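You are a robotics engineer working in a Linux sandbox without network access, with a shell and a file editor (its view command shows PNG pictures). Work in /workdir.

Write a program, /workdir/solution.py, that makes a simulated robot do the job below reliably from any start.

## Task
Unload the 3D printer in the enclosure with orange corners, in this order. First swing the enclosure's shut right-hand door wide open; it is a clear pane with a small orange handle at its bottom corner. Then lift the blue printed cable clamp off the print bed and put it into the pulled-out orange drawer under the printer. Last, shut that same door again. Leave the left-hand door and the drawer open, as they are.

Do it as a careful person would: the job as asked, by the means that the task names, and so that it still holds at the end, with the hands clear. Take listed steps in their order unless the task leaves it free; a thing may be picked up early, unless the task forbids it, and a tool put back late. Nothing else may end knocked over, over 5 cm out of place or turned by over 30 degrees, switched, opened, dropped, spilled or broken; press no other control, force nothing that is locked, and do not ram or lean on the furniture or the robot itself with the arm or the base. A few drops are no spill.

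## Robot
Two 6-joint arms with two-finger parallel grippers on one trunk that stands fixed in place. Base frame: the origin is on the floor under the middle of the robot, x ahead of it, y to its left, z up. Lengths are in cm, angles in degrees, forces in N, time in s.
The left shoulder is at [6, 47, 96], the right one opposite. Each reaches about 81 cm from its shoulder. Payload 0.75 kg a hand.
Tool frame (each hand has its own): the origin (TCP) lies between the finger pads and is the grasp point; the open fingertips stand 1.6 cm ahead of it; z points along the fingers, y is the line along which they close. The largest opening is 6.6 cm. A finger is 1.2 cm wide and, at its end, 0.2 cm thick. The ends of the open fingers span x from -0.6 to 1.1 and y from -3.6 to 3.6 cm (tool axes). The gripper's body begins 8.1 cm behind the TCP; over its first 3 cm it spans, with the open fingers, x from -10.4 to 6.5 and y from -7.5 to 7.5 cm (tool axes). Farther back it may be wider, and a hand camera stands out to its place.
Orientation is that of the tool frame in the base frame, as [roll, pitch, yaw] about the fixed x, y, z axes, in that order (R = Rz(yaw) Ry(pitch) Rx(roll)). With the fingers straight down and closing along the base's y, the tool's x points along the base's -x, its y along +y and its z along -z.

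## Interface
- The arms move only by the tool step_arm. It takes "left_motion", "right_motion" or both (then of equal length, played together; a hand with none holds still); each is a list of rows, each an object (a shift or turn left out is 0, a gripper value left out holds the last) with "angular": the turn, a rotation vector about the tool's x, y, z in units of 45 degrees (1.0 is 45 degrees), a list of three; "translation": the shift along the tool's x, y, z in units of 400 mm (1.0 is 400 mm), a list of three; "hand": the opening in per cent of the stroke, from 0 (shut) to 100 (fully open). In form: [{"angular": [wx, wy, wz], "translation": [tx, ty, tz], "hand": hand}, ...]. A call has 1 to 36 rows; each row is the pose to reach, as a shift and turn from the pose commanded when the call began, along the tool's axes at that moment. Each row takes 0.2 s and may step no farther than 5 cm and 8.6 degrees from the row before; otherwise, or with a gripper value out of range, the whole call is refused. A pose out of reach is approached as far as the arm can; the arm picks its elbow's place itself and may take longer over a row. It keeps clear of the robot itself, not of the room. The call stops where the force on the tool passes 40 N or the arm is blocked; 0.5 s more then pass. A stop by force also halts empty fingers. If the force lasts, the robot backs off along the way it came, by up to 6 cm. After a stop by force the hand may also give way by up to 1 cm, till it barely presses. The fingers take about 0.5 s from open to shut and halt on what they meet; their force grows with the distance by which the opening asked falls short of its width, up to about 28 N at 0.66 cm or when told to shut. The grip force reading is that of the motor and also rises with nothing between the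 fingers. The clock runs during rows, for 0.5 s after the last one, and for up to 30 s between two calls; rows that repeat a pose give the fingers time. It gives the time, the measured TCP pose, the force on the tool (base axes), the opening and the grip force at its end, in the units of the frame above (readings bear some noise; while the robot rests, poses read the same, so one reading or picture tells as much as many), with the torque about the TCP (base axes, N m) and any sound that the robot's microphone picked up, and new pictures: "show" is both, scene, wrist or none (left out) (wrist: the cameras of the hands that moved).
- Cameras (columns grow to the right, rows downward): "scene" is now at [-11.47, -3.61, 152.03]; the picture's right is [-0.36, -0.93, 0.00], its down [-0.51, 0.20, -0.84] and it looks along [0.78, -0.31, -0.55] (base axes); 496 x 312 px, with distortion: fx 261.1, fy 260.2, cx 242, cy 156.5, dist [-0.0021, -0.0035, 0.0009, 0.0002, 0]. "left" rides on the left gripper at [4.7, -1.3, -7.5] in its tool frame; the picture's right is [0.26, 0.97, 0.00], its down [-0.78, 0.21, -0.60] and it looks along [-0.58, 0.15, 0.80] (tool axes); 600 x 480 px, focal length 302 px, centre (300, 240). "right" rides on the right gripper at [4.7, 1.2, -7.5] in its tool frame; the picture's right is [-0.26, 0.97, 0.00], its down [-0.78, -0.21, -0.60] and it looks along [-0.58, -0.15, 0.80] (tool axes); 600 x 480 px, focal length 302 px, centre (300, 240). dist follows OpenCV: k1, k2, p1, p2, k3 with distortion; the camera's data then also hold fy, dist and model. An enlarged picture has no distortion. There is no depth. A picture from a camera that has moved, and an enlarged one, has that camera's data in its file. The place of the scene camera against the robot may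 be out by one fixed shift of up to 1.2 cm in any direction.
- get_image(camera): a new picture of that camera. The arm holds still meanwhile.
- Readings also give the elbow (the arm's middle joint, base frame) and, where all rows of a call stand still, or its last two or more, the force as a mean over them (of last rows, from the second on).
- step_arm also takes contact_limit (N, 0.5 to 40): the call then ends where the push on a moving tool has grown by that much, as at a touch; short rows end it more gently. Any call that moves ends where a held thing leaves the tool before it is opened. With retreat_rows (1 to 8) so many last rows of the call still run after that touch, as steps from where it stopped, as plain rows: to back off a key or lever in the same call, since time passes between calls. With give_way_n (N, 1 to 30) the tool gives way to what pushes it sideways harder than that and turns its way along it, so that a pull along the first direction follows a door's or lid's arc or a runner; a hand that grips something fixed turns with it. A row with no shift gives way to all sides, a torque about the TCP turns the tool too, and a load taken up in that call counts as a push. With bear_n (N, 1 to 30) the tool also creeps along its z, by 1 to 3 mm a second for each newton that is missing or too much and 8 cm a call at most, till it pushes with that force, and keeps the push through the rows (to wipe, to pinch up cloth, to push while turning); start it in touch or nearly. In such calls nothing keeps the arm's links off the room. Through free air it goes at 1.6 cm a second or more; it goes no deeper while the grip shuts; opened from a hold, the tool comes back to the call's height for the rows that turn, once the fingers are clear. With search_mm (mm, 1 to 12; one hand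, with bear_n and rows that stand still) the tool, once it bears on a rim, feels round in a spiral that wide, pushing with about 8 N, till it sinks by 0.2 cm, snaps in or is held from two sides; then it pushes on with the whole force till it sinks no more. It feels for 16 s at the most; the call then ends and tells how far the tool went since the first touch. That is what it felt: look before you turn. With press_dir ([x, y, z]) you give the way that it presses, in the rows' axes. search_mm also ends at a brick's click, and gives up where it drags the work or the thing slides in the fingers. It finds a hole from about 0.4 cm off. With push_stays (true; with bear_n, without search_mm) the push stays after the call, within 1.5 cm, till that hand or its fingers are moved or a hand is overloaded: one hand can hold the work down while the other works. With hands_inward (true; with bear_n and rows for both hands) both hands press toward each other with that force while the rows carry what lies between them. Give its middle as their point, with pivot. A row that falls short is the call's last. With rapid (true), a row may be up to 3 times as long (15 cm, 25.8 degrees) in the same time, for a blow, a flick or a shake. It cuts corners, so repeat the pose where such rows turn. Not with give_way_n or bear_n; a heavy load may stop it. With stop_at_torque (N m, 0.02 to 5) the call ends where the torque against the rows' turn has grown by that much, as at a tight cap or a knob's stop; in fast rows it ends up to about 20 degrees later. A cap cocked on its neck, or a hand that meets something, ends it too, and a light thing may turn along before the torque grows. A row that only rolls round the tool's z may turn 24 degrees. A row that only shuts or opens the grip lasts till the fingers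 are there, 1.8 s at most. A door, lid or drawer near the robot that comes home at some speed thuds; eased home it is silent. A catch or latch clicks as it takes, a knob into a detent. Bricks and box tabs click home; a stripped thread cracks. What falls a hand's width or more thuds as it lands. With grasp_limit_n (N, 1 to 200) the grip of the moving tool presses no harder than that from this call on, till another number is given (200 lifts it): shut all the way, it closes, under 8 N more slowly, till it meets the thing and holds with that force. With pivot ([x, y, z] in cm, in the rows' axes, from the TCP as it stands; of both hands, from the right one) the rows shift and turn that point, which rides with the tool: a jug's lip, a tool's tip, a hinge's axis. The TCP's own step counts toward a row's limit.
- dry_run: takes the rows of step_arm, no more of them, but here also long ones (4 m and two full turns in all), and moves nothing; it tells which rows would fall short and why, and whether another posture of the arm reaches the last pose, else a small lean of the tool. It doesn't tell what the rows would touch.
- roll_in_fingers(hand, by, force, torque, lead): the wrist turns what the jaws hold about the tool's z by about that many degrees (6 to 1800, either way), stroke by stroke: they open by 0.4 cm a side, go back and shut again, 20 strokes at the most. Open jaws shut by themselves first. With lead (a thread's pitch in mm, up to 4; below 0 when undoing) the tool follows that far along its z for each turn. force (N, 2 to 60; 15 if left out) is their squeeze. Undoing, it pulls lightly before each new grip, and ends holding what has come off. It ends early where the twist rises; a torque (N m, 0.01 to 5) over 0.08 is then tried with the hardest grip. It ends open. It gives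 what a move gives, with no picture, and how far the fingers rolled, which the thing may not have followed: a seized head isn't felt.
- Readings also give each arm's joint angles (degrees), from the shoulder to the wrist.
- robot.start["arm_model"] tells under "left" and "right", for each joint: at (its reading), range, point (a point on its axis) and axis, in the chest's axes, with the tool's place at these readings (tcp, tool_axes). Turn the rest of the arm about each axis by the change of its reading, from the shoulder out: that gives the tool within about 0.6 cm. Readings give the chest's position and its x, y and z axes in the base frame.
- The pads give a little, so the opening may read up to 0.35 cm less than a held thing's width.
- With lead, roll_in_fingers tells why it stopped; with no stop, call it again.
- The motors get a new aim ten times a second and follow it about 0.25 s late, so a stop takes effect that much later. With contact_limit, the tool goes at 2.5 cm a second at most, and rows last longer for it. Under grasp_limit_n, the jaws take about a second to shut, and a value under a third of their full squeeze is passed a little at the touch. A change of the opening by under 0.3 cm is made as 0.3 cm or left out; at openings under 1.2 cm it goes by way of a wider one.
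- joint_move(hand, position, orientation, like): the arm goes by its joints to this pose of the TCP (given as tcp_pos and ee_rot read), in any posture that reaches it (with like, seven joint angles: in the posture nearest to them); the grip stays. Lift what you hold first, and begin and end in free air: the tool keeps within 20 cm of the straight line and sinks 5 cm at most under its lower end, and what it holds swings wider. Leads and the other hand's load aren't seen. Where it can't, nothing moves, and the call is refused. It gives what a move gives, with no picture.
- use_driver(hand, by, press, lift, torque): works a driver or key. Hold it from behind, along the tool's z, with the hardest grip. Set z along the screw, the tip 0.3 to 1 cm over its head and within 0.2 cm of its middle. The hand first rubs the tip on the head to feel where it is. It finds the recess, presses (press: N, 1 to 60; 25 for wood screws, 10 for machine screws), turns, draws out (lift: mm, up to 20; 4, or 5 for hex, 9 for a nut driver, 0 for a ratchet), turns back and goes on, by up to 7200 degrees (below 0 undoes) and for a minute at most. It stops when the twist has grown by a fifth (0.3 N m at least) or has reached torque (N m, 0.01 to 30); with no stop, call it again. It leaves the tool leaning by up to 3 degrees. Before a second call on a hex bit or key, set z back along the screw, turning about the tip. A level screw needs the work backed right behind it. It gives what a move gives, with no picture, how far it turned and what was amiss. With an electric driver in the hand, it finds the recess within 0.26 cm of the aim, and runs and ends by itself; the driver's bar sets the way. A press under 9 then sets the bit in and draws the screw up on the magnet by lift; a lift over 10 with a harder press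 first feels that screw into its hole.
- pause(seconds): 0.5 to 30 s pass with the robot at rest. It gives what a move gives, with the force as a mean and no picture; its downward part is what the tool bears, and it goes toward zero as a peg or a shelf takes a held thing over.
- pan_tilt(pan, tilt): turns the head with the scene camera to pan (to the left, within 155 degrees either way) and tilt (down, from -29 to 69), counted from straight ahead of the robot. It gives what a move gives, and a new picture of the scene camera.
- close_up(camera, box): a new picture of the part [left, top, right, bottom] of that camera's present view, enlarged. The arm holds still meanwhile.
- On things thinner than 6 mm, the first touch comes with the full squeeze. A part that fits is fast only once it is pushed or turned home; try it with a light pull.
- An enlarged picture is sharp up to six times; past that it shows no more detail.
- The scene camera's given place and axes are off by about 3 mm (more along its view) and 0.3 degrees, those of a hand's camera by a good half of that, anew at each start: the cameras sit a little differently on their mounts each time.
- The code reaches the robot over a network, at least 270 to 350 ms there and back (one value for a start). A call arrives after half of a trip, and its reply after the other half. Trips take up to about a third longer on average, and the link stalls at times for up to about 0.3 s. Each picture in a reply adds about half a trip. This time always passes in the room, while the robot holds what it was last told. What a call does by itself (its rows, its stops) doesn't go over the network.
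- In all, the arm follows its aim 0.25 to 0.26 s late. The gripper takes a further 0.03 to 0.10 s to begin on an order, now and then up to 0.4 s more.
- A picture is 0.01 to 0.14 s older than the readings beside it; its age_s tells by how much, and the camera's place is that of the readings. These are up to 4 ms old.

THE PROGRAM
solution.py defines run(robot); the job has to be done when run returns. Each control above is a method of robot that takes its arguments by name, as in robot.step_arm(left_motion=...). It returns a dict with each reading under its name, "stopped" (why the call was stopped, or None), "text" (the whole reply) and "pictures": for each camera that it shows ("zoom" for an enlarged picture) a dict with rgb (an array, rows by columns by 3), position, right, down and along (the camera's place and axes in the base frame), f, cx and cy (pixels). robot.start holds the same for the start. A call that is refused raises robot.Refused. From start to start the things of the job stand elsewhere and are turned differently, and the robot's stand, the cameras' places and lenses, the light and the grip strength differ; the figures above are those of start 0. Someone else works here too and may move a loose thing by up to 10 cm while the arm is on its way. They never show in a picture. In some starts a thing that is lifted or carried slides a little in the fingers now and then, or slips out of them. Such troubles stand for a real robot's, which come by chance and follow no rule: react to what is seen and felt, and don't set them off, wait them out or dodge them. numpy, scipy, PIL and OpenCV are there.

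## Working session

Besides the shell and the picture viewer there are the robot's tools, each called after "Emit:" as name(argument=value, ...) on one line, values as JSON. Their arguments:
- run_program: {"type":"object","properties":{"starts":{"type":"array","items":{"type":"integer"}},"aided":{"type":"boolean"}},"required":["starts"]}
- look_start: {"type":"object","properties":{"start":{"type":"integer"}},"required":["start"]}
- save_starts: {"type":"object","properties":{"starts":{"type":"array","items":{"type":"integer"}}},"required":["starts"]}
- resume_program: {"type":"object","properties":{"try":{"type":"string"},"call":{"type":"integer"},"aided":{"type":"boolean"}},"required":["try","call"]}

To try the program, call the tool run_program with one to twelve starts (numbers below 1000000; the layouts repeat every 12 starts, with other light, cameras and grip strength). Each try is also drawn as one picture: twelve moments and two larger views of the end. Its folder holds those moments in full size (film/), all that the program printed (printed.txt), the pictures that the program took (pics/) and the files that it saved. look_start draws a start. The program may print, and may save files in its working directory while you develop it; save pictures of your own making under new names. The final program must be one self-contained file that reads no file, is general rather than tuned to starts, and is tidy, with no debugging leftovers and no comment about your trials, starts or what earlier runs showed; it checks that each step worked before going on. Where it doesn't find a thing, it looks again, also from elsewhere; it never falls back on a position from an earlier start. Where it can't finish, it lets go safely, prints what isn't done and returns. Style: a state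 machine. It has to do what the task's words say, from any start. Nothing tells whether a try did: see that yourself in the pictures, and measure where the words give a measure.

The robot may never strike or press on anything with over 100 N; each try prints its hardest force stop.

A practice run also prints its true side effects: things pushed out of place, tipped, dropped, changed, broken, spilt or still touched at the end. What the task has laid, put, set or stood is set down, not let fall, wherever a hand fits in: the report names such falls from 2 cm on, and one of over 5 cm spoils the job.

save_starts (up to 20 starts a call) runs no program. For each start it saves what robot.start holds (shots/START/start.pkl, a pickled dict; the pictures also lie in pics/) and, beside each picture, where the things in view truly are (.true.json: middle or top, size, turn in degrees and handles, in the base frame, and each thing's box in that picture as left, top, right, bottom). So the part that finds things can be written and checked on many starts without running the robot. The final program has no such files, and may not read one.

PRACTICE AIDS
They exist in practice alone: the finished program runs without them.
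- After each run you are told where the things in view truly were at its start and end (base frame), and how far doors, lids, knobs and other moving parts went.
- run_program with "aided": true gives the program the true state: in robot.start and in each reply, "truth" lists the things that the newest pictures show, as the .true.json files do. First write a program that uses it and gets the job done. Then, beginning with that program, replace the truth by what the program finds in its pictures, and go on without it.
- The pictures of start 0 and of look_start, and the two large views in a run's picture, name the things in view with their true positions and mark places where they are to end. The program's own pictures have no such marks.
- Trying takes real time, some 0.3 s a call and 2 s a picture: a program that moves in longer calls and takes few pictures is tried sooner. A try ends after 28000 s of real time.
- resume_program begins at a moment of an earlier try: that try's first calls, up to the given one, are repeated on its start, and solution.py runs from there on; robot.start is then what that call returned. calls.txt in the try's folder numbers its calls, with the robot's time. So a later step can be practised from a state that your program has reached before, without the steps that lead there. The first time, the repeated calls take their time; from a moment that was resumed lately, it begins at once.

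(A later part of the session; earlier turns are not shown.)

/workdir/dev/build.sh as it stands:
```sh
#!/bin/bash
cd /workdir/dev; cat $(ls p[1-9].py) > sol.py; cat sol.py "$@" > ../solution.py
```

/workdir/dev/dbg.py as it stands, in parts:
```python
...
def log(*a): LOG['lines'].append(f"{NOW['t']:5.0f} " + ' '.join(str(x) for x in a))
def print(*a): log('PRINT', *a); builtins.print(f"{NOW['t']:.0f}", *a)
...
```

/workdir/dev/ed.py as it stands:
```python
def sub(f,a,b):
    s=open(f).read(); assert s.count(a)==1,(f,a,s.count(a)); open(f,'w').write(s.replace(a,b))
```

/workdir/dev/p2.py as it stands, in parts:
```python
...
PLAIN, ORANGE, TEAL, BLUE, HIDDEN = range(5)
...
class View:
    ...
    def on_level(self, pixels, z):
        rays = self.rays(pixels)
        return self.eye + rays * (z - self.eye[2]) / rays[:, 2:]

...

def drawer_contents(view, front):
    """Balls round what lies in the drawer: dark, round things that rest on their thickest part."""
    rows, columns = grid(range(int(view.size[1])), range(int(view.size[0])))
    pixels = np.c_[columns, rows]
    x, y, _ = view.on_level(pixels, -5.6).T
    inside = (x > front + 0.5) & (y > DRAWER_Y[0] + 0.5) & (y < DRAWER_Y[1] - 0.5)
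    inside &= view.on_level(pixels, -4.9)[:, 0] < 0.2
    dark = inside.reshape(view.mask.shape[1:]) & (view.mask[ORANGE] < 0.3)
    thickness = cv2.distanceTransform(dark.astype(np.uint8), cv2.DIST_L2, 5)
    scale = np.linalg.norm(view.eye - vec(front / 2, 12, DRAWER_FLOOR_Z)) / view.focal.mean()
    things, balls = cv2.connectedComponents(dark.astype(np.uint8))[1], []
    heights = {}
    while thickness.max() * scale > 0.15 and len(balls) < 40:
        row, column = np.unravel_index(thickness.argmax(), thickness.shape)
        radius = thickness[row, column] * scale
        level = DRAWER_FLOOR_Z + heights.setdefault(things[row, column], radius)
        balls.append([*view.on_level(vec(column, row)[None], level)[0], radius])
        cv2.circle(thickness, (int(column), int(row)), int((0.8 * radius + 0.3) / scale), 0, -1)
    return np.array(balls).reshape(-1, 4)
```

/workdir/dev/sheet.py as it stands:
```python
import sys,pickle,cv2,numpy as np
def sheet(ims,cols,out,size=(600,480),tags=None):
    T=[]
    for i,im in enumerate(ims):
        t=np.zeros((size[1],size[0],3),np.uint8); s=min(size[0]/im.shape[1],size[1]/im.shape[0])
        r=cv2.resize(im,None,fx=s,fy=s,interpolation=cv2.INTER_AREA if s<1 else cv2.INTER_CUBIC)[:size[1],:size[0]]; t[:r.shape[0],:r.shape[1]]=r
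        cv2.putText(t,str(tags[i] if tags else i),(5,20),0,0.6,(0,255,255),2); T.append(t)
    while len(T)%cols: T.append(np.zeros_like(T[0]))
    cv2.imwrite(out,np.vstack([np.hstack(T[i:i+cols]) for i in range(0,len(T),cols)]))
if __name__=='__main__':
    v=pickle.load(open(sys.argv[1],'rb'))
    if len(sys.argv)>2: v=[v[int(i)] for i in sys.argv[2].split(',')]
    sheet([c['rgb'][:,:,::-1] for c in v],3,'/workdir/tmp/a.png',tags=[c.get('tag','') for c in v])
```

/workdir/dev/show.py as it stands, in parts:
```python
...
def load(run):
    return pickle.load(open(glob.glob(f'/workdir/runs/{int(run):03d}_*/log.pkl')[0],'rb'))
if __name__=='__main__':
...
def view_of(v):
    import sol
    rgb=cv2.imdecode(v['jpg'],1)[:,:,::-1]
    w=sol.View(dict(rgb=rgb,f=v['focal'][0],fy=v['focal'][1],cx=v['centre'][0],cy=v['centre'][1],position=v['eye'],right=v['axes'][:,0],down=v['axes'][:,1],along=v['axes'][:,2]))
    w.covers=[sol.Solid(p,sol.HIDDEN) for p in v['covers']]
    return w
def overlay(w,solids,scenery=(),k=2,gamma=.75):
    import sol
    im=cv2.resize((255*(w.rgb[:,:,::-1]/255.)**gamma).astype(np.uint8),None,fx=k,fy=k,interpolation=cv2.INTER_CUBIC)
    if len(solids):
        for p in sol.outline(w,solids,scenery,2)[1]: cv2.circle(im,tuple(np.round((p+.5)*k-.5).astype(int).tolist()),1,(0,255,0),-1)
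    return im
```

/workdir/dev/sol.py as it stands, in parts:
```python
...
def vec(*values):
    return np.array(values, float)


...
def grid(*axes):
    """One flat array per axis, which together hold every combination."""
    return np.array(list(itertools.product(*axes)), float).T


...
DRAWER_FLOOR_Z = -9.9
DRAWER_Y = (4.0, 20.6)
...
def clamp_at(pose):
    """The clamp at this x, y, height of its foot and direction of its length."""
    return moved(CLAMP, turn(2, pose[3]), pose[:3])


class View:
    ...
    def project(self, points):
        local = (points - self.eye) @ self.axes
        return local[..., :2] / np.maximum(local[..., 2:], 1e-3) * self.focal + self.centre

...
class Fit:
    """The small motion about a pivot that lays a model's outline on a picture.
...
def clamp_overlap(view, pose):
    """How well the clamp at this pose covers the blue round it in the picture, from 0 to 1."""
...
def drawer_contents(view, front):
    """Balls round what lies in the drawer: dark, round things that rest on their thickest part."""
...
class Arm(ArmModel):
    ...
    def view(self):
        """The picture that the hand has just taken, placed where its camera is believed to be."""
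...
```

```bash
cd /workdir/dev; python - <<'E'
from ed import sub
sub('show.py',"""    return pickle.load(open(glob.glob(f'/workdir/runs/{int(run):03d}_*/log.pkl')[0],'rb'))""","""    run,_,st=str(run).partition(':')
    return pickle.load(open(glob.glob(f'/workdir/runs/{int(run):03d}_start{st or "*"}/log.pkl')[0],'rb'))""")
E
./build.sh dbg.py; cat t1.py; cat > t6.py <<'E'
from t1 import *
from show import load,view_of,overlay
from sheet import sheet
ims=[]
for run,i in (('12:3',24),('12:2',4),('11',16),('12:7',4)):
    w=view_of(load(run)['views'][i]); B=drawer_contents(w,-12.8); print(run,w.size); print(B)
    im=overlay(w,[],k=1)
    for b in B:
        p=w.project(b[:3]); r=b[3]*w.focal[0]/((b[:3]-w.eye)@w.axes[:,2])
        cv2.circle(im,tuple(np.round(p).astype(int).tolist()),int(r),(0,255,0),1)
    ims.append(im)
sheet(ims,2,'/workdir/tmp/a.png',size=(600,480))
E
python t6.py
```

```text
from sol import *
import pickle,time
np.set_printoptions(precision=1,suppress=True,linewidth=200)
LIM=np.array([[-175,175],[-104,70],[2,178],[-175,175],[-105,126],[-175,175]],float)
STANDS=[(54.4,-19.6),(49.4,-19.6),(49.4,-14.6),(49.4,-9.6),(44.4,-24.6),(44.4,5.4),(49.4,10.4)]
def arm(h,s):
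    r=Room((*s,93,0)); r.left_door=105; r.drawer_front=-12.75
    return ArmModel(r,vec(6,47 if h=='L' else -47,96),LIM.copy())
if __name__=='__main__':
    for s in STANDS:
        for h in 'LR':
            if (h=='R')!=(s[1]<0): continue
            m=arm(h,s); t=time.time()
            for name,hold,rng in (('pinch',PINCH,[(0,e) for e in (30,45,60,75,90)]),('cage',CAGE,[(e,128) for e in (30,45,60,75,90)]),('push',PUSH,[(e,-3) for e in (30,45,60,75,90)])):
                o=''
                for a,b in rng:
                    w=Swing(m,hold,a,b); o+=f' | {w.score:.1f} '+','.join('%d'%v for v in (w.settings[0,0],*w.settings[1]))
                print(s,h,name,o)
            print(round(time.time()-t,1))
12:3 [496. 312.]
[[-1.5 15.2 -8.4  1.5]
 [-2.  13.8 -8.4  1.3]
 [-2.1 12.4 -8.4  0.6]
 [-3.1 16.3 -8.4  0.4]
 [-3.2 12.7 -8.4  0.4]
 [ 0.2 16.  -8.4  0.4]
 [-1.  12.5 -8.4  0.3]
 [-0.1 14.  -8.4  0.3]
 [-2.4 16.6 -8.4  0.2]
 [-3.6 14.5 -8.4  0.2]
 [-2.5 11.2 -8.4  0.2]
 [-2.6 10.7 -8.4  0.2]
 [-2.4 11.6 -8.4  0.2]
 [-2.7 10.2 -8.4  0.2]]
12:2 [496. 312.]
[[-1.7 14.9 -8.3  1.6]
 [-2.  13.4 -8.3  1.2]
 [-0.1 16.  -8.3  0.6]
 [-2.5 16.4 -8.3  0.5]
 [-1.4 16.5 -8.3  0.5]
 [-2.3 12.2 -8.3  0.4]
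 [-1.2 12.3 -8.3  0.4]
 [-3.2 12.7 -8.3  0.4]
 [-3.4 14.2 -8.3  0.3]
 [-0.3 13.7 -8.3  0.3]
 [-3.3 16.1 -8.3  0.3]
 [ 0.4 15.3 -8.3  0.2]
 [-2.4 11.4 -8.3  0.2]
 [-2.5 10.9 -8.3  0.2]
 [-2.6 10.5 -8.3  0.2]
 [-2.7 10.1 -8.3  0.2]]
11 [496. 312.]
[[-1.7 15.2 -8.3  1.6]
 [-2.1 13.5 -8.3  1.3]
 [-0.1 16.6 -8.3  0.5]
 [-3.1 12.2 -8.3  0.4]
 [-2.2 12.1 -8.3  0.4]
 [-2.2 16.7 -8.3  0.4]
 [-1.2 12.4 -8.3  0.4]
 [-1.3 16.9 -8.3  0.4]
 [-3.  16.3 -8.3  0.4]
 [-0.3 14.  -8.3  0.3]
 [-3.5 14.1 -8.3  0.3]
 [ 0.3 16.1 -8.3  0.3]
 [-2.6 11.1 -8.3  0.3]
 [-2.7 10.2 -8.3  0.2]
 [-2.9  9.7 -8.3  0.2]
 [-3.   9.2 -8.3  0.2]
 [-0.6 17.1 -8.3  0.2]
 [-3.7 12.5 -8.3  0.2]
 [-3.   8.7 -8.3  0.2]
 [-3.1  8.2 -8.3  0.2]
 [-7.4  8.  -9.7  0.2]]
12:7 [496. 312.]
[[-1.7 15.2 -8.3  1.6]
 [-2.  13.6 -8.3  1.3]
 [-1.2 12.4 -8.3  0.5]
 [-2.1 12.3 -8.3  0.5]
 [ 0.2 16.1 -8.3  0.4]
 [-0.3 13.9 -8.3  0.4]
 [-3.2 12.6 -8.3  0.4]
 [-3.5 14.3 -8.3  0.3]
 [-3.1 16.3 -8.3  0.3]
 [-0.5 16.5 -8.3  0.3]
 [-2.5 11.  -8.3  0.2]
 [-2.7 10.3 -8.3  0.2]
 [-2.4 11.6 -8.3  0.2]
 [ 0.5 15.5 -8.3  0.2]
 [-2.7  9.9 -8.3  0.2]
 [-2.9  9.5 -8.3  0.2]]
```

View /workdir/tmp/a.png

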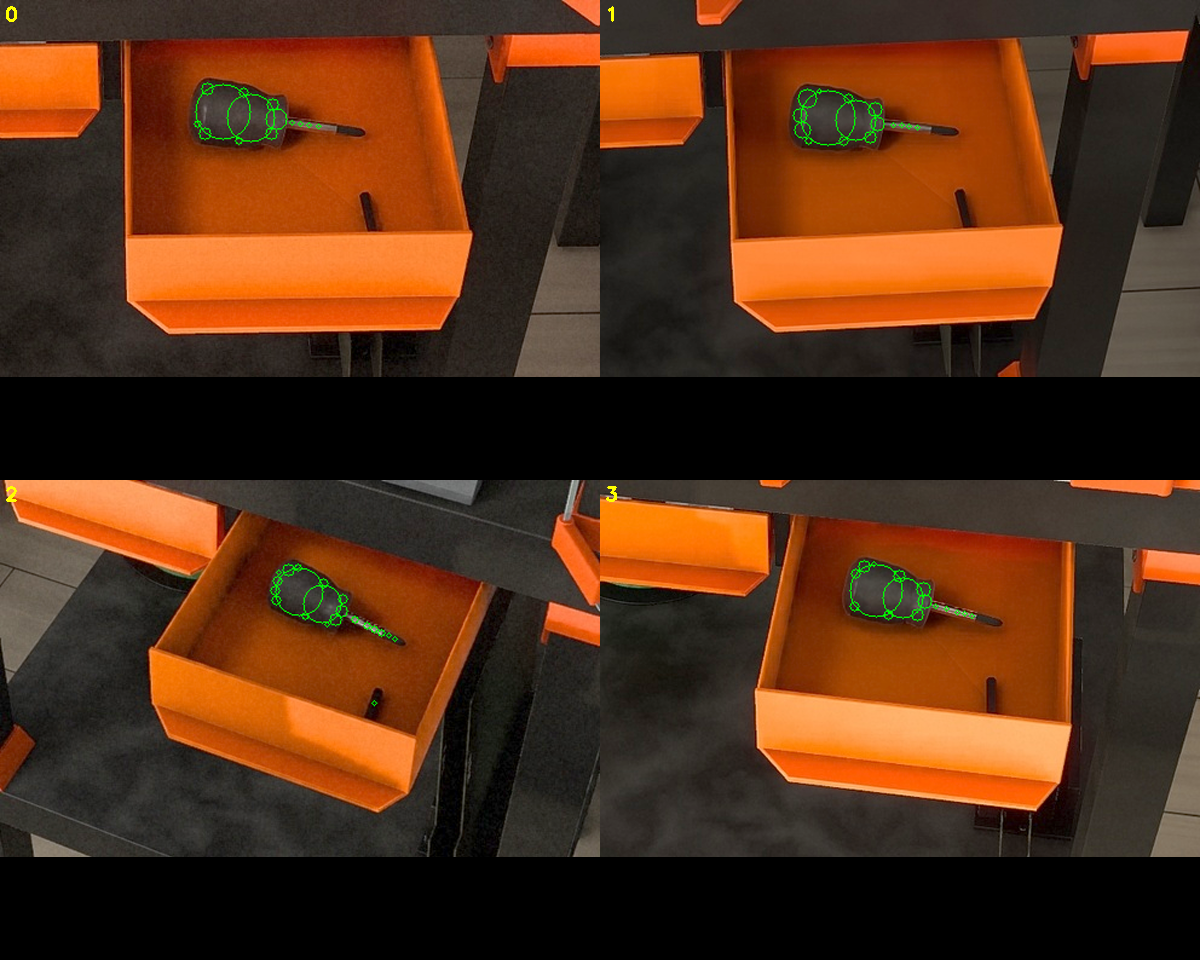

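```bash
cd /workdir/dev; python - <<'E'
from ed import sub
s=open('p2.py').read(); i=s.index('def drawer_contents')
s=s[:i]+'''def drawer_contents(view, front):
    """Balls round what lies in the drawer: round things that rest on their thickest part."""
    rows, columns = grid(range(int(view.size[1])), range(int(view.size[0])))
    pixels = np.c_[columns, rows]
    x, y, _ = view.on_level(pixels, -5.6).T
    inside = (x > front + 0.5) & (y > DRAWER_Y[0] + 0.5) & (y < DRAWER_Y[1] - 0.5)
    inside &= view.on_level(pixels, -4.9)[:, 0] < 0.2
    scale = np.linalg.norm(view.eye - vec(front / 2, 12, DRAWER_FLOOR_Z)) / view.focal.mean()
    orange = view.tint[ORANGE]
    floor = cv2.morphologyEx(orange, cv2.MORPH_CLOSE, np.ones((int(1.5 / scale),) * 2))
    foreign = (view.mask[ORANGE] < 0.3) | (orange < 0.45 * floor)
    foreign = (foreign & inside.reshape(foreign.shape)).astype(np.uint8)
    thickness = cv2.distanceTransform(foreign, cv2.DIST_L2, 5)
    things, heights, balls = cv2.connectedComponents(foreign)[1], {}, []
    while thickness.max() * scale > 0.12 and len(balls) < 60:
        row, column = np.unravel_index(thickness.argmax(), thickness.shape)
        radius = thickness[row, column] * scale
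        level = DRAWER_FLOOR_Z + heights.setdefault(things[row, column], radius)
        balls.append([*view.on_level(vec(column, row)[None], level)[0], radius])
        cv2.circle(thickness, (int(column), int(row)), int((radius + 0.6) / scale), 0, -1)
    return np.array(balls).reshape(-1, 4)
'''
open('p2.py','w').write(s)
E
./build.sh dbg.py; python t6.py
```

```text
12:3 [496. 312.]
[[-1.5 15.2 -8.4  1.5]
 [-2.1 13.1 -8.4  1.1]
 [-7.3  8.  -9.6  0.3]
 [-3.   9.  -8.4  0.3]
 [-8.4  7.9 -9.6  0.3]
 [-3.2  8.2 -8.4  0.2]
 [-2.7 10.1 -8.4  0.2]
 [-2.4 11.4 -8.4  0.2]]
12:2 [496. 312.]
[[-1.6 15.3 -8.3  1.6]
 [-2.1 13.1 -8.3  1.1]
 [-8.3  7.9 -9.6  0.3]
 [-2.5 10.9 -8.3  0.3]
 [-3.   8.8 -8.3  0.3]
 [-6.8  8.  -9.6  0.3]
 [-2.7  9.9 -8.3  0.2]]
11 [496. 312.]
[[-1.7 15.2 -8.3  1.6]
 [-2.2 12.9 -8.3  1.1]
 [-8.1  7.8 -9.6  0.3]
 [-2.6 10.9 -8.3  0.3]
 [-2.9  9.1 -8.3  0.3]
 [-2.8 10.  -8.3  0.3]
 [-3.1  8.2 -8.3  0.3]
 [-6.9  7.9 -9.6  0.2]]
12:7 [496. 312.]
[[-1.7 15.2 -8.3  1.6]
 [-2.1 13.  -8.3  1.1]
 [-3.   8.7 -8.3  0.3]
 [-2.6 10.5 -8.3  0.2]
 [-2.8  9.8 -8.3  0.2]
 [-6.6  8.  -9.7  0.2]
 [-7.6  7.9 -9.7  0.2]
 [-2.6 11.3 -8.3  0.1]]
```

View /workdir/tmp/a.png

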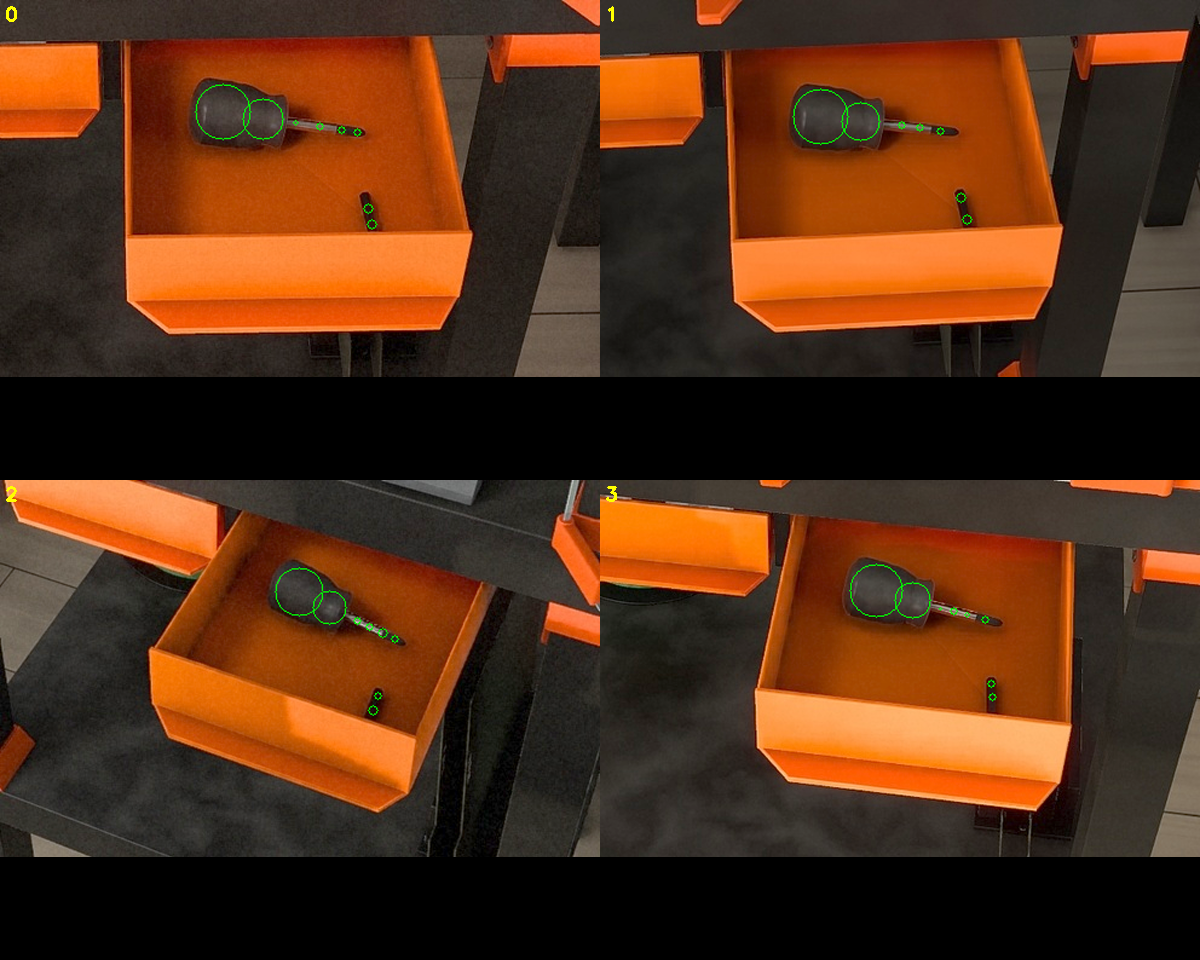

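```bash
cd /workdir/dev; python - <<'E'
from ed import sub
sub('p2.py',"""    things, heights, balls = cv2.connectedComponents(foreign)[1], {}, []
""","""    things = cv2.connectedComponents(cv2.dilate(foreign, np.ones((9, 9))))[1]
    heights, balls = {}, []
""")
E
grep -n -A32 "== FIND_CLAMP" ../runs/012_start2/log.txt | cut -c1-200 | head -70; python show.py 12:2 21,29,32,22
```

```text
59:  112 == FIND_CLAMP  TRUE clamp [ 8.6 28.   7.5] yaw -18 tilt 0 door 127.0
60-  112   sightings 14 [array([ 8.14, 28.03,  6.5 ]), array([35.96, 38.27,  0.  ]), array([35.78,  1.96,  0.  ])]
61-  112   fit 15 [ 0.31 -0.08  0.   -0.    0.    1.94] 76 0.62
62-  112   clamp [  8.14  28.03   6.5  160.  ] -> [  8.45  27.95   6.5  161.94] overlap 0.80 -> 0.88  TRUE clamp [ 8.6 28.   7.5] yaw -18 tilt 0 door 127.0
63-  112   setting 16 -12.74
64-  112 == PICK_CLAMP  TRUE clamp [ 8.6 28.   7.5] yaw -18 tilt 0 door 127.0
65-  112   grasp left score 0.3 gap 1.9 skew 20 dip 20
66-  112   grasp right score -0.3 gap 2.2 skew 40 dip 20
67-  112   place [ -6.24  12.    -9.9  -72.  ] score 2.3 gap 1.1 dip 56 tilt 36 cpu 0.7
68-  112   route 11 len 160 gap 3.6 cpu 0.2
69-  126   l p=[-8.05 19.67 10.25] miss=[-0.05 -0.33  0.25] e=65 up=1 trim=[ 0.26  0.08 -0.18] F=[-2.  1.  4.] w=6.61 
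70-  126   fit 17 [ 0.09 -0.07  0.06 -0.11 -0.07 -0.  ] 12 0.09
71-  126   fit 18 [ 1.42  1.1  -0.23  7.21 -4.29 -1.2 ] 145 0.78
72-  126   calib site [ 49.44 -20.17  93.05  -0.34] off [-0.03 -0.67 -0.32 -5.27 -2.33 -3.29] mount [ 0.03  0.06 -0.12  0.02 -0.01 -0.04] chi 15.7
73-  128   grip 6.3 -> 6.3
74-  128   route 2 len 20 gap 3.3 cpu 0.0
75-  131   l p=[ 3.52 28.34 12.11] miss=[ 0.16  0.05 -0.08] e=76 up=1 trim=[ 0.1   0.03 -0.08] F=[ 0. -2.  5.] w=6.3 
76-  131   fit 19 [0. 0. 0. 0. 0. 0.] 0 0.0
77-  131   fit 20 [0. 0. 0. 0. 0. 0.] 0 0.0
78-  131   fit 21 [ 0.08 -0.15  0.04  0.    0.    0.18] 23 0.28
79-  131   clamp [  8.45  27.95   6.5  161.94] -> [  8.52  27.8    6.55 162.12] overlap 0.47 -> 0.48  TRUE clamp [ 8.6 28.   7.5] yaw -18 tilt 0 door 127.0
80-  131 PRINT Setback in PICK_CLAMP: the clamp is no longer where it was
81-  131 == RECOVER  TRUE clamp [ 8.6 28.   7.5] yaw -18 tilt 0 door 127.0
82-  133   grip 6.6 -> 6.61
83-  133   setting 22 126.06
84-  133   fit 23 [ 0.    0.01 -0.   -0.    0.    0.15] 38 0.7
85-  133   door 126.2  TRUE clamp [ 8.6 28.   7.5] yaw -18 tilt 0 door 127.0
86:  133 == FIND_CLAMP  TRUE clamp [ 8.6 28.   7.5] yaw -18 tilt 0 door 127.0
87-  133   route 9 len 163 gap 3.2 cpu 0.2
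88-  146   l p=[-29.13  67.23  18.85] miss=[ 0.06  0.24 -0.12] e=115 up=0 trim=[ 0.12 -0.18  0.1 ] F=[ 8. -1.  8.] w=6.61 
89-  146   sightings 24 [array([ 8.14, 28.03,  6.5 ]), array([35.96, 38.12,  0.  ]), array([35.66,  2.24,  0.  ])]
90-  146   fit 25 [ 0.31 -0.08  0.   -0.    0.    1.98] 74 0.6
91-  146   clamp [  8.14  28.03   6.5  160.  ] -> [  8.44  27.95   6.5  161.98] overlap 0.80 -> 0.88  TRUE clamp [ 8.6 28.   7.5] yaw -18 tilt 0 door 127.0
92-  146   setting 26 -12.74
93-  146 == PICK_CLAMP  TRUE clamp [ 8.6 28.   7.5] yaw -18 tilt 0 door 127.0
94-  146   grasp left score 0.4 gap 1.8 skew 24 dip 28
95-  146   grasp right score -0.3 gap 2.2 skew 40 dip 20
96-  146   place [ -6.24  12.    -9.9  -72.  ] score 2.6 gap 1.1 dip 56 tilt 28 cpu 0.9
97-  146   grip 6.6 -> 6.61
98-  146   route 11 len 147 gap 2.9 cpu 0.2
99-  158   l p=[ 3.7  27.75 12.73] miss=[ 0.08 -0.31  0.09] e=64 up=1 trim=[0.05 0.11 0.03] F=[ 2. -1.  4.] w=6.61 
100-  158   fit 27 [0. 0. 0. 0. 0. 0.] 0 0.0
101-  158   fit 28 [0. 0. 0. 0. 0. 0.] 0 0.0
102-  158   fit 29 [ 0.07  0.05  0.12  0.   -0.    0.02] 10 0.13
103-  158   clamp [  8.44  27.95   6.5  161.98] -> [  8.51  28.     6.62 162.01] overlap 0.58 -> 0.64  TRUE clamp [ 8.6 28.   7.5] yaw -18 tilt 0 door 127.0
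104-  160   l p=[ 4.83 28.29 10.55] miss=[-0.07  0.06  0.08] e=66 up=1 trim=[ 0.11  0.04 -0.03] F=[ 2. -4.  6.] w=6.61 
105-  160   fit 30 [0. 0. 0. 0. 0. 0.] 0 0.0
106-  160   fit 31 [0. 0. 0. 0. 0. 0.] 0 0.0
107-  160   fit 32 [ 0.06 -0.17  0.07  0.    0.   -0.27] 10 0.12
108-  160   clamp [  8.51  28.     6.62 162.01] -> [  8.57  27.83   6.69 161.73] overlap 0.60 -> 0.66  TRUE clamp [ 8.6 28.   7.5] yaw -18 tilt 0 door 127.0
109-  163   l p=[ 6.04 28.19  8.79] miss=[0.1  0.02 0.13] e=65 up=1 trim=[ 0.11  0.04 -0.03] F=[-14.  15.  -1.] w=6.61 T
110-  165   grip 0 -> 2.38
111-  167   l p=[ 3.79 28.09 13.25] miss=[0.04 0.13 0.41] e=65 up=0 trim=[ 0.04 -0.06 -0.14] F=[ 3. -3. -7.] w=2.38 
112-  167 == STOW_CLAMP  TRUE clamp [ 7.2 28.7 12.1] yaw 6 tilt 1 door 127.0
113-  167   route 12 len 45 gap 1.5 cpu 0.1
114-  172   l p=[-6.61 13.27  1.25] miss=[ 0.03  0.02 -0.1 ] e=52 up=1 trim=[ 0.01 -0.09 -0.03] F=[-0. -2.  4.] w=2.38 
115-  172   fit 33 [-0.39  0.    0.35  0.73  0.01 -1.  ] 32 0.32
116-  172   fit 34 [-0.25 -0.5   0.54  0.4   1.52 -1.47] 68 0.67
117-  172   calib site [ 49.64 -20.54  93.07  -1.  ] off [ 0.22 -0.21  0.05 -4.46 -4.11 -3.5 ] mount [ 0.05  0.03 -0.32 -0.05  0.08  0.02] chi 23.8
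118-  175   l p=[-6.73 13.13  1.4 ] miss=[-0.09 -0.11  0.05] e=50 up=1 trim=[ 0.1   0.02 -0.08] F=[-18.  22.  -4.] w=2.38 
--
123:  185 == FIND_CLAMP  TRUE clamp [-5.6 11.5 -9. ] yaw -72 tilt 0 door 127.0
124-  185   route 11 len 161 gap 1.7 cpu 0.2
125-  196   l p=[-30.32  67.19  18.73] miss=[-0.17  0.16 -0.22] e=116 up=0 trim=[ 0.23 -0.07  0.11] F=[7. 1. 7.] w=3.78 
126-  196   sightings 35 [array([-5.49, 11.45, -9.9 ]), array([35.95, 38.25,  0.  ]), array([35.68,  1.99,  0.  ])]
127-  196   fit 36 [-0.2   0.05 -0.    0.   -0.   -1.59] 54 0.45
128-  196   clamp [ -5.49  11.45  -9.9  110.  ] -> [ -5.69  11.49  -9.9  108.41] overlap 0.67 -> 0.67  TRUE clamp [-5.6 11.5 -9. ] yaw -72 tilt 0 door 127.0
129-  196 == SWING_BACK  TRUE clamp [-5.6 11.5 -9. ] yaw -72 tilt 0 door 127.0
130-  196   swing right [[-36.0, 5.0, 0.0, 6.0], [0.0, 5.0, 0.0, 6.0]] 2.21 cpu 0.6
131-  196   grip 6.6 -> 6.61
```

View /workdir/tmp/a.png

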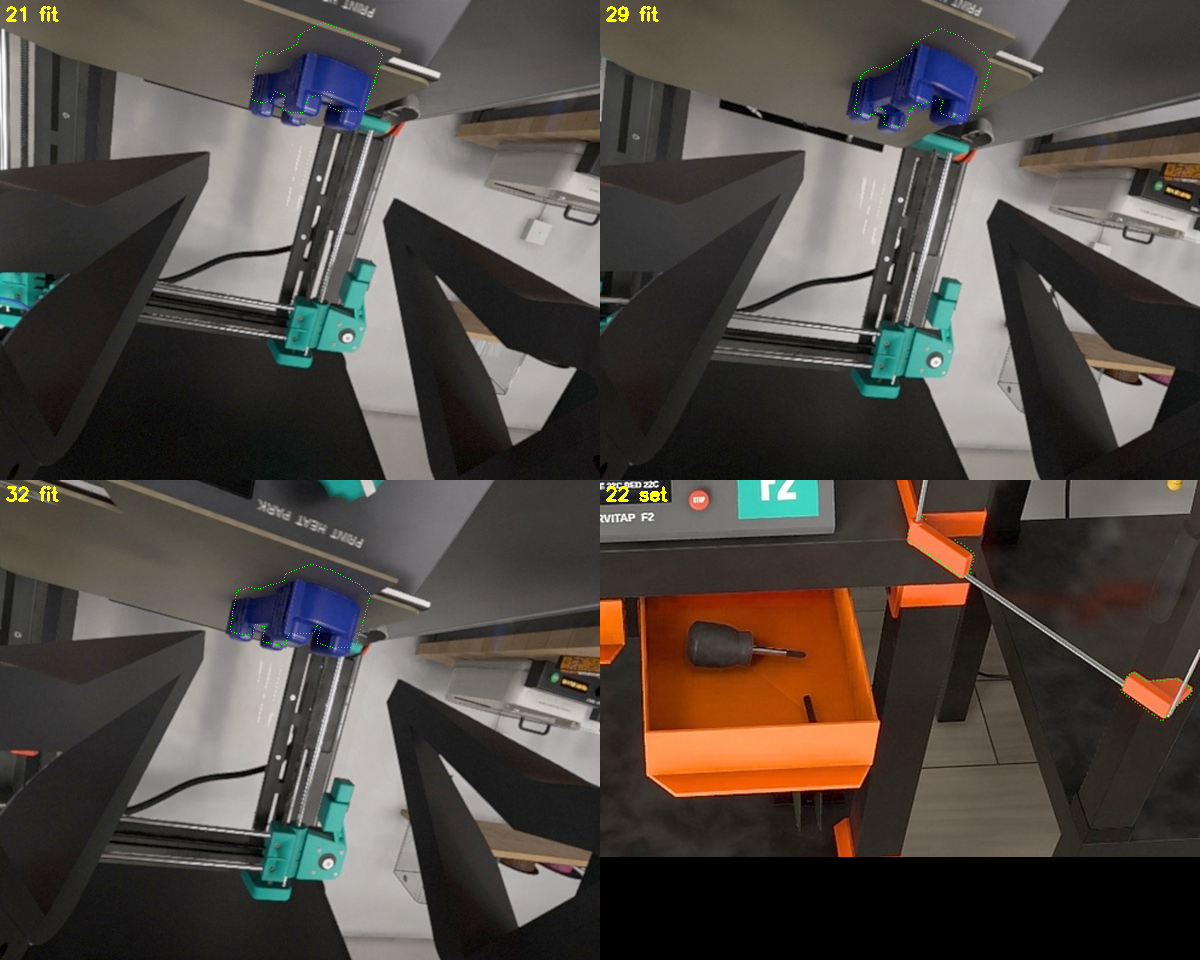

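```bash
cd /workdir/dev; ./build.sh dbg.py; cat > t7.py <<'E'
from t1 import *
from show import load,view_of,overlay
from sheet import sheet
np.set_printoptions(precision=2)
ims=[]
for run,i,pose in (('12:2',19,(8.45,27.95,6.5,161.9)),('12:2',27,(8.45,27.95,6.5,161.9)),('12:2',30,(8.45,27.95,6.5,161.9)),('12:3',25,(17.52,17.48,6.5,44.85)),('12:3',28,(17.52,17.48,6.5,44.85)),('12:3',17,(9.5,14.9,6.5,48))):
    w=view_of(load(run)['views'][i]); pose=vec(*pose)
    f=Fit(w,clamp_at(pose),pose[:3],(.6,.6,.6,.1,.1,3),search=True); p=pose+f.motion[[0,1,2,5]]
    print(run,i,f.motion,f.support,f.share,clamp_overlap(w,p))
    ims.append(overlay(w,clamp_at(p),k=1))
sheet(ims,3,'/workdir/tmp/a.png',size=(600,480))
E
python t7.py
```

```text
12:2 19 [ 0.48 -0.11  0.7  -0.    0.   -0.29] 52 0.6933333333333334 0.81681144
12:2 27 [ 0.46 -0.19  0.47 -0.    0.   -0.81] 59 0.7662337662337663 0.8656066
12:2 30 [ 0.47 -0.2   0.54 -0.    0.   -0.61] 63 0.7875 0.85826594
12:3 25 [-0.03  0.24  0.27 -0.    0.    0.6 ] 53 0.6625 0.8241478
12:3 28 [0.11 0.24 0.25 0.   0.   0.54] 56 0.6436781609195402 0.86325544
12:3 17 [0. 0. 0. 0. 0. 0.] 0 0.0 0.00036171428
```

View /workdir/tmp/a.png

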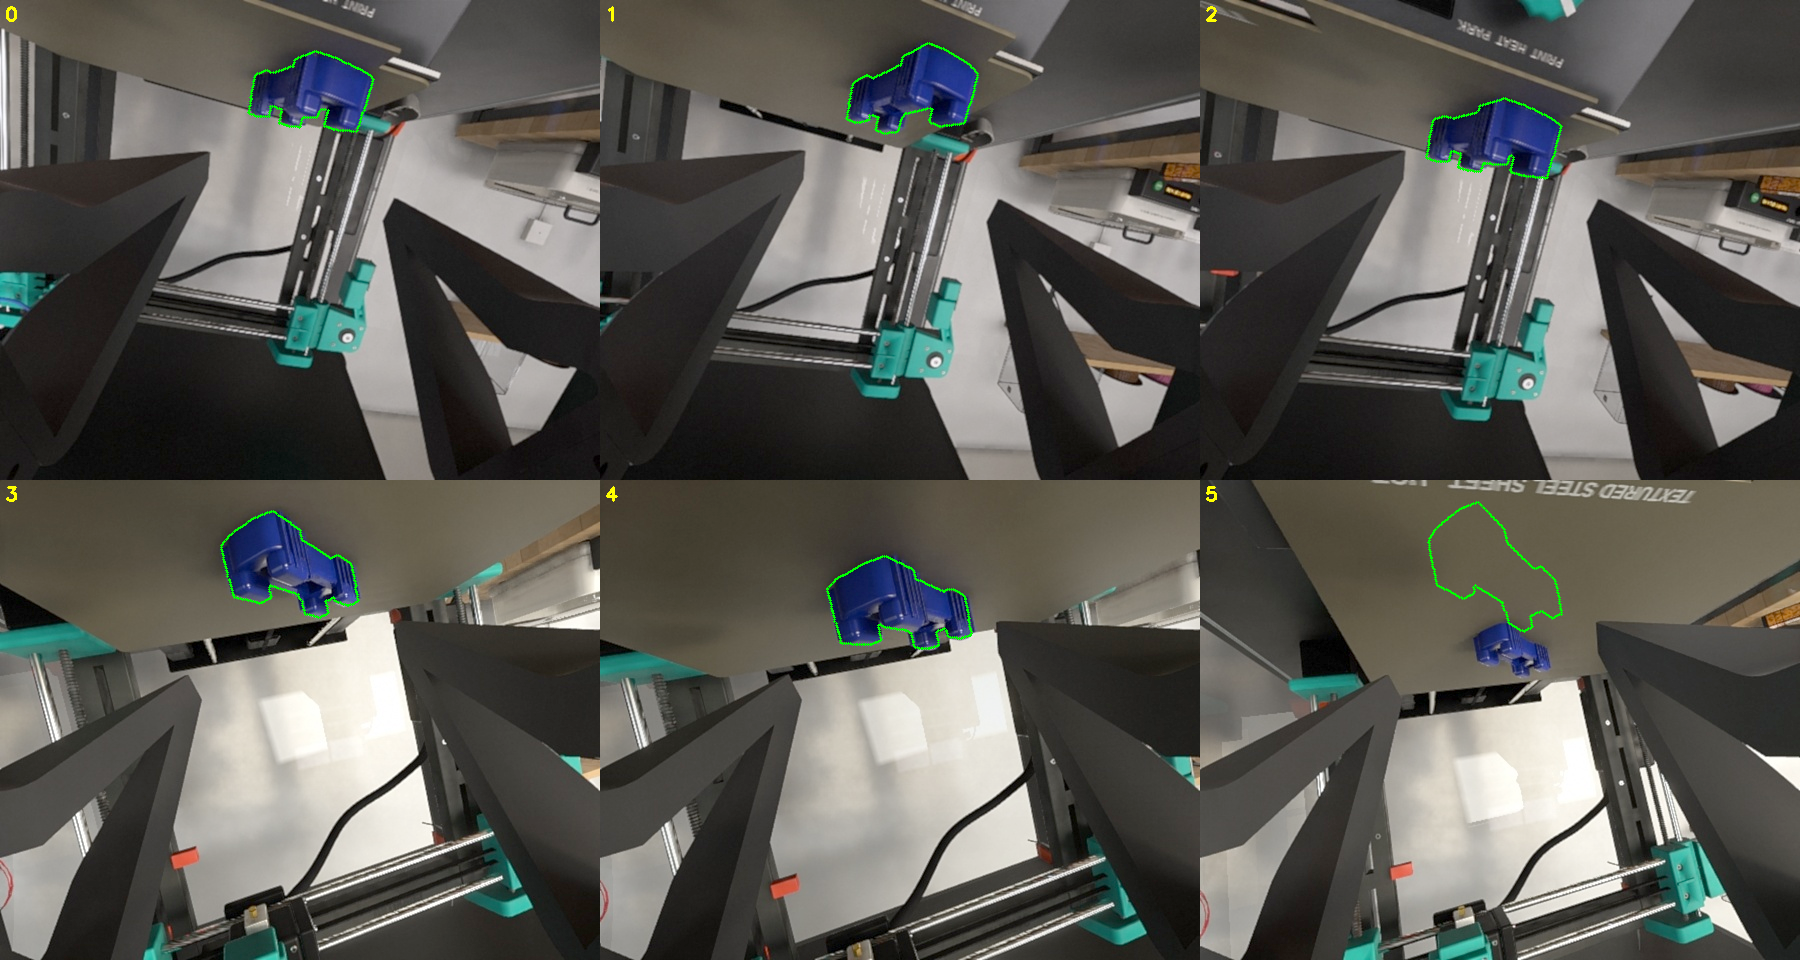

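```bash
cd /workdir/runs; for d in 013* 014* 015*; do echo "## $d"; cut -c1-420 $d/printed.txt | head -40; done; cat ../dev/e6.py | head -80
```

```text
## 013_start7
['stopped', 'text', 't', 'left_tcp_pos', 'left_ee_rot', 'left_wrist_force', 'left_mean force', 'left_ft_torque', 'left_grip_width', 'left_gripper_force', 'left_joint angles', 'left_elbow', 'right_tcp_pos', 'right_ee_rot', 'right_wrist_force', 'right_mean force', 'right_ft_torque', 'right_grip_width', 'right_gripper_force', 'right_joint angles', 'right_elbow', "right joints allow a turn about the tool's z of", 'chest 
6 [-2.81 21.06  1.04] [ 9.7  9.5 -2. ] [0.18, -0.54, -0.14] ["right joints allow a turn about the tool's z of: [170.0, -170.0]"]
10 [-2.89 21.07  1.02] [10.5 -5.6 -1.4] [0.4, -0.63, 0.21] ["right joints allow a turn about the tool's z of: [170.0, -170.0]"]
14 [-2.91 21.08  1.03] [17.1 -3.1  0.2] [0.15, -0.55, -0.04] ["right joints allow a turn about the tool's z of: [170.0, -170.0]"]
18 [-2.92 21.09  1.03] [ 14.9 -16.4   0.9] [0.1, -0.7, -0.34] ["right joints allow a turn about the tool's z of: [170.0, -170.0]"]
22 [-2.93 21.1   1.02] [24.7 -7.1 -0.1] [0.01, -0.74, -0.34] ["right joints allow a turn about the tool's z of: [170.0, -170.0]"]
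the right arm stopped in row 2 (right hand): the arm was blocked (hand on something outside); the commanded pose is now the measured one
26 [-2.85 20.99  1.02] [-2.6 -7.4 -3.2] [0.11, -0.5, -0.56] ["right joints allow a turn about the tool's z of: [170.0, -170.0]", 'stops so far: 1', 'stopped in row 2 (right hand): the arm was blocked (hand on something outside); the commanded pose is now the measured one']
the right arm stopped in row 4 (right hand): the force on the tool passed its limit at 40 N (the readings are from after the stop); the commanded pose is now the measured one
30 [-2.79 21.05  1.02] [3.3 9.7 0.1] [0.1, -0.13, 0.09] ["right joints allow a turn about the tool's z of: [180.0, -170.0]", 'stops so far: 2, the hardest at 40 N', 'stopped in row 4 (right hand): the force on the tool passed its limit at 40 N (the readings are from after the stop); the commanded pose is now the measured one']
the right arm stopped in row 5 (right hand): the arm was blocked (hand on something outside); the commanded pose is now the measured one
34 [-3.58 20.97  1.01] [ -5.5 -10.8  -0.7] [0.15, -0.39, -0.09] ["right joints allow a turn about the tool's z of: [170.0, -170.0]", 'stops so far: 3, the hardest at 40 N', 'stopped in row 5 (right hand): the arm was blocked (hand on something outside); the commanded pose is now the measured one']
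the right arm stopped in row 5 (right hand): the force on the tool passed its limit at 40 N (the readings are from after the stop); the commanded pose is now the measured one
38 [-3.64 21.01  1.04] [-0.6  2.5  0.8] [0.1, -0.33, -0.09] ["right joints allow a turn about the tool's z of: [170.0, -170.0]", 'stops so far: 4, the hardest at 40 N', 'stopped in row 5 (right hand): the force on the tool passed its limit at 40 N (the readings are from after the stop); the commanded pose is now the measured one']
['stopped', 'text', 't', 'left_tcp_pos', 'left_ee_rot', 'left_wrist_force', 'left_ft_torque', 'left_grip_width', 'left_gripper_force', 'left_joint angles', 'left_elbow', 'right_tcp_pos', 'right_ee_rot', 'right_wrist_force', 'right_ft_torque', 'right_grip_width', 'right_gripper_force', 'right_joint angles', 'right_elbow', "right joints allow a turn about the tool's z of", 'chest position', 'chest axes', 'head pan, til
## 014_start7
8.0 0.28 [-2.87 21.01  1.01] [ 65.51  54.05  50.36 -73.52  43.52  -2.04] F [17.1 24.6 -1.6] rad,tan [30.  0.] [0.09, -0.28, -0.4] 1.23
10.5 0.6 [-2.99 21.02  1.02] [ 65.63  53.93  50.64 -73.83  43.59  -2.2 ] F [19.  21.3 -1.3] rad,tan [28. -3.] [0.4, -0.34, 0.57] 1.23
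13.0 1.8 [-3.44 21.04  0.98] [ 66.17  53.83  50.93 -74.05  44.54  -2.16] F [9.1 7.  0.8] rad,tan [11. -3.] [0.36, -0.54, 0.57] 1.23
15.5 3.0 [-3.88 20.98  0.98] [ 66.6   53.36  51.73 -74.12  45.09  -2.06] F [15.6 12.5  1.8] rad,tan [19. -6.] [0.33, -0.31, 0.53] 1.25
## 015_start8
{'stopped': None, 'text': "right hand would fall short: row 1, 2, 3, 4, 5, 6, 7, 8 (row 1: the arm would meet the robot's body; short by 0.4 cm and 1.0 degrees; another posture of the arm reaches the last pose)", 'right hand would fall short': "row 1, 2, 3, 4, 5, 6, 7, 8 (row 1: the arm would meet the robot's body; short by 0.4 cm and 1.0 degrees; another posture of the arm reaches the last pose)", 'pictures': {}}
[ 90.4 -50.5 163.5 -61.5  87.8 -63.1] ["right hand out of reach, approached as far as the arm can: row 1 (row 1: the arm would meet the robot's body; short by 0.4 cm and 1.0 degrees)", "right joints allow a turn about the tool's z of: [0.0, 0.0]"]



def rows_of(arm, qs):
    origin, axes = arm.command
    return [{"translation": ((tcp - origin) @ axes / 40).tolist(), "angular": (rotvec(axes.T @ rot) / 45).tolist()} for tcp, rot in zip(*forward(np.array(qs)))]
def extra(reply): return [l for l in reply['text'].split('\n') if not l.startswith(('left_', 'right_', 'chest', 'head', 't:'))]
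def run(robot):
    np.set_printoptions(precision=1, suppress=True, linewidth=200)
    room = Room((44.4, -24.6, 93, 0)); arm = Arm(robot, 'right', room)
    P = np.array([[90.17, -49.9, 163.16, -63.41, 86.71, -64.51], [89.45, -50.04, 163.31, -61.76, 87.04, -63.47], [88.73, -50.17, 163.45, -60.12, 87.36, -62.43], [88.02, -50.3, 163.6, -58.47, 87.69, -61.39], [87.3, -50.44, 163.75, -56.83, 88.01, -60.35], [86.58, -50.57, 163.89, -55.19, 88.33, -59.31], [85.78, -50.65, 163.61, -54.44, 88.52, -58.58], [84.96, -50.71, 163.19, -53.98, 88.66, -57.96], [84.14, -50.77, 162.77, -53.53, 88.8, -57.34], [83.34, -50.85, 162.31, -53.09, 88.9, -56.73], [82.56, -50.94, 161.81, -52.66, 88.98, -56.12], [81.79, -51.04, 161.32, -52.22, 89.05, -55.52], [81.01, -51.13, 160.82, -51.79, 89.12, -54.91], [80.24, -51.23, 160.32, -51.36, 89.2, -54.3], [79.46, -51.33, 159.82, -50.93, 89.27, -53.7], [78.78, -51.51, 159.14, -50.53, 89.2, -53.11], [78.1, -51.68, 158.47, -50.14, 89.13, -52.53], [77.43, -51.86, 157.79, -49.75, 89.06, -51.95], [76.73, -52.04, 157.11, -49.35, 88.99, -51.35], [76.02, -52.22, 156.42, -48.93, 88.92, -50.75], [75.3, -52.4, 155.72, -48.52, 88.85, -50.14], [74.59, -52.59, 155.03, -48.1, 88.78, -49.53], [73.87, -52.77, 154.33, -47.68, 88.72, -48.92], [73.16, -52.95, 153.63, -47.27, 88.65, -48.31], [72.44, -53.13, 152.94, -46.85, 88.58, -47.7], [71.73, -53.31, 152.24, -46.44, 88.51, -47.09], [71.01, -53.49, 151.55, -46.02, 88.45, -46.48], [70.29, -53.67, 150.85, -45.61, 88.38, -45.87], [69.58, -53.85, 150.16, -45.19, 88.31, -45.26], [68.86, -54.04, 149.46, -44.78, 88.24, -44.65], [68.15, -54.22, 148.77, -44.36, 88.18, -44.04], [67.43, -54.4, 148.07, -43.94, 88.11, -43.44], [66.72, -54.58, 147.37, -43.53, 88.04, -42.83], [66.0, -54.76, 146.68, -43.11, 87.97, -42.22], [65.29, -54.94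, 145.98, -42.7, 87.91, -41.61], [64.57, -55.12, 145.29, -42.28, 87.84, -41.0], [63.86, -55.31, 144.59, -41.87, 87.77, -40.39], [63.14, -55.49, 143.9, -41.45, 87.7, -39.78], [62.43, -55.67, 143.2, -41.04, 87.64, -39.17], [61.71, -55.85, 142.51, -40.62, 87.57, -38.56], [61.0, -56.03, 141.81, -40.2, 87.5, -37.95], [60.28, -56.21, 141.12, -39.79, 87.43, -37.34], [59.56, -56.39, 140.42, -39.37, 87.37, -36.73], [58.85, -56.58, 139.72, -38.96, 87.3, -36.13], [58.13, -56.76, 139.03, -38.54, 87.23, -35.52], [57.42, -56.94, 138.33, -38.13, 87.16, -34.91], [56.7, -57.12, 137.64, -37.71, 87.1, -34.3], [55.99, -57.3, 136.94, -37.3, 87.03, -33.69], [55.27, -57.48, 136.25, -36.88, 86.96, -33.08], [54.56, -57.66, 135.55, -36.47, 86.89, -32.47], [53.84, -57.85, 134.86, -36.05, 86.83, -31.86], [53.13, -58.03, 134.16, -35.63, 86.76, -31.25], [52.41, -58.21, 133.47, -35.22, 86.69, -30.64], [51.7, -58.39, 132.77, -34.8, 86.62, -30.03], [50.98, -58.57, 132.07, -34.39, 86.56, -29.43], [50.27, -58.75, 131.38, -33.97, 86.49, -28.82], [49.55, -58.93, 130.68, -33.56, 86.42, -28.21], [48.83, -59.12, 129.99, -33.14, 86.35, -27.6], [48.12, -59.3, 129.29, -32.73, 86.29, -26.99], [47.4, -59.48, 128.6, -32.31, 86.22, -26.38], [46.69, -59.66, 127.9, -31.89, 86.15, -25.77], [46.03, -59.78, 127.37, -31.5, 86.14, -25.24], [45.24, -59.7, 127.33, -30.98, 86.39, -24.79], [44.36, -59.6, 127.28, -30.4, 86.66, -24.28], [43.48, -59.5, 127.23, -29.83, 86.94, -23.77], [42.6, -59.4, 127.19, -29.25, 87.22, -23.26], [41.72, -59.3, 127.14, -28.67, 87.49, -22.76], [40.85, -59.2, 127.1, -28.09, 87.77, -22.25], [39.97, -59.11, 127.05, -27.51, 88.05, -21.74], [39.09, -59.01, 127.0, -26.93, 88.32, -21.23], [38.21, -58.91, 126.96, -26.36, 88.6, -20.73], [37.33, -58.81, 126.91, -25.78, 88.88, -20.22], [36.45, -58.71, 126.87,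 -25.2, 89.15, -19.71], [35.57, -58.61, 126.82, -24.62, 89.43, -19.2], [34.7, -58.52, 126.77, -24.04, 89.71, -18.7], [33.82, -58.42, 126.73, -23.46, 89.98, -18.19], [32.94, -58.32, 126.68, -22.88, 90.26, -17.68], [32.06, -58.22, 126.63, -22.31, 90.54, -17.17], [31.18, -58.12, 126.59, -21.73, 90.81, -16.67], [30.3, -58.02, 126.54, -21.15, 91.09, -16.16], [29.42, -57.92, 126.5, -20.57, 91.37, -15.65], [28.54, -57.83, 126.45, -19.99, 91.64, -15.14], [27.67, -57.73, 126.4, -19.41, 91.92, -14.64], [26.79, -57.63, 126.36, -18.84, 92.2, -14.13], [25.91, -57.53, 126.31, -18.26, 92.47, -13.62], [25.03, -57.43, 126.26, -17.68, 92.75, -13.12], [24.15, -57.33, 126.22, -17.1, 93.03, -12.61], [23.27, -57.24, 126.17, -16.52, 93.3, -12.1], [22.39, -57.14, 126.13, -15.94, 93.58, -11.59], [21.52, -57.04, 126.08, -15.37, 93.86, -11.09], [20.64, -56.94, 126.03, -14.79, 94.13, -10.58], [19.76, -56.84, 125.99, -14.21, 94.41, -10.07], [18.88, -56.74, 125.94, -13.63, 94.69, -9.56], [18.0, -56.65, 125.89, -13.05, 94.96, -9.06], [17.12, -56.55, 125.85, -12.47, 95.24, -8.55], [16.24, -56.45, 125.8, -11.9, 95.52, -8.04], [15.36, -56.35, 125.76, -11.32, 95.79, -7.53], [14.49, -56.25, 125.71, -10.74, 96.07, -7.03], [13.61, -56.15, 125.66, -10.16, 96.35, -6.52], [12.73, -56.06, 125.62, -9.58, 96.62, -6.01], [11.85, -55.96, 125.57, -9.0, 96.9, -5.5], [10.97, -55.86, 125.53, -8.43, 97.18, -5.0], [10.09, -55.76, 125.48, -7.85, 97.45, -4.49], [9.21, -55.66, 125.43, -7.27, 97.73, -3.98], [8.34, -55.56, 125.39, -6.69, 98.01, -3.47], [7.46, -55.47, 125.34, -6.11, 98.28, -2.97], [6.58, -55.37, 125.29, -5.53, 98.56, -2.46], [5.7, -55.27, 125.25, -4.95, 98.84, -1.95], [4.82, -55.17, 125.2, -4.38, 99.11, -1.45], [3.94, -55.07, 125.16, -3.8, 99.39, -0.94], [3.06, -54.97, 125.11, -3.22, 99.66, -0.43], [2.18, -54.88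, 125.06, -2.64, 99.94, 0.08], [1.31, -54.78, 125.02, -2.06, 100.22, 0.58], [0.43, -54.68, 124.97, -1.48, 100.49, 1.09], [-0.23, -54.6, 124.94, -1.05, 100.7, 1.47]])
    r = robot.dry_run(right_motion=rows_of(arm, P[2::3][:36])); print({k: v for k, v in r.items()})
    arm.follow(P[:12], 1.5); print(arm.q, extra(arm.reply))
```

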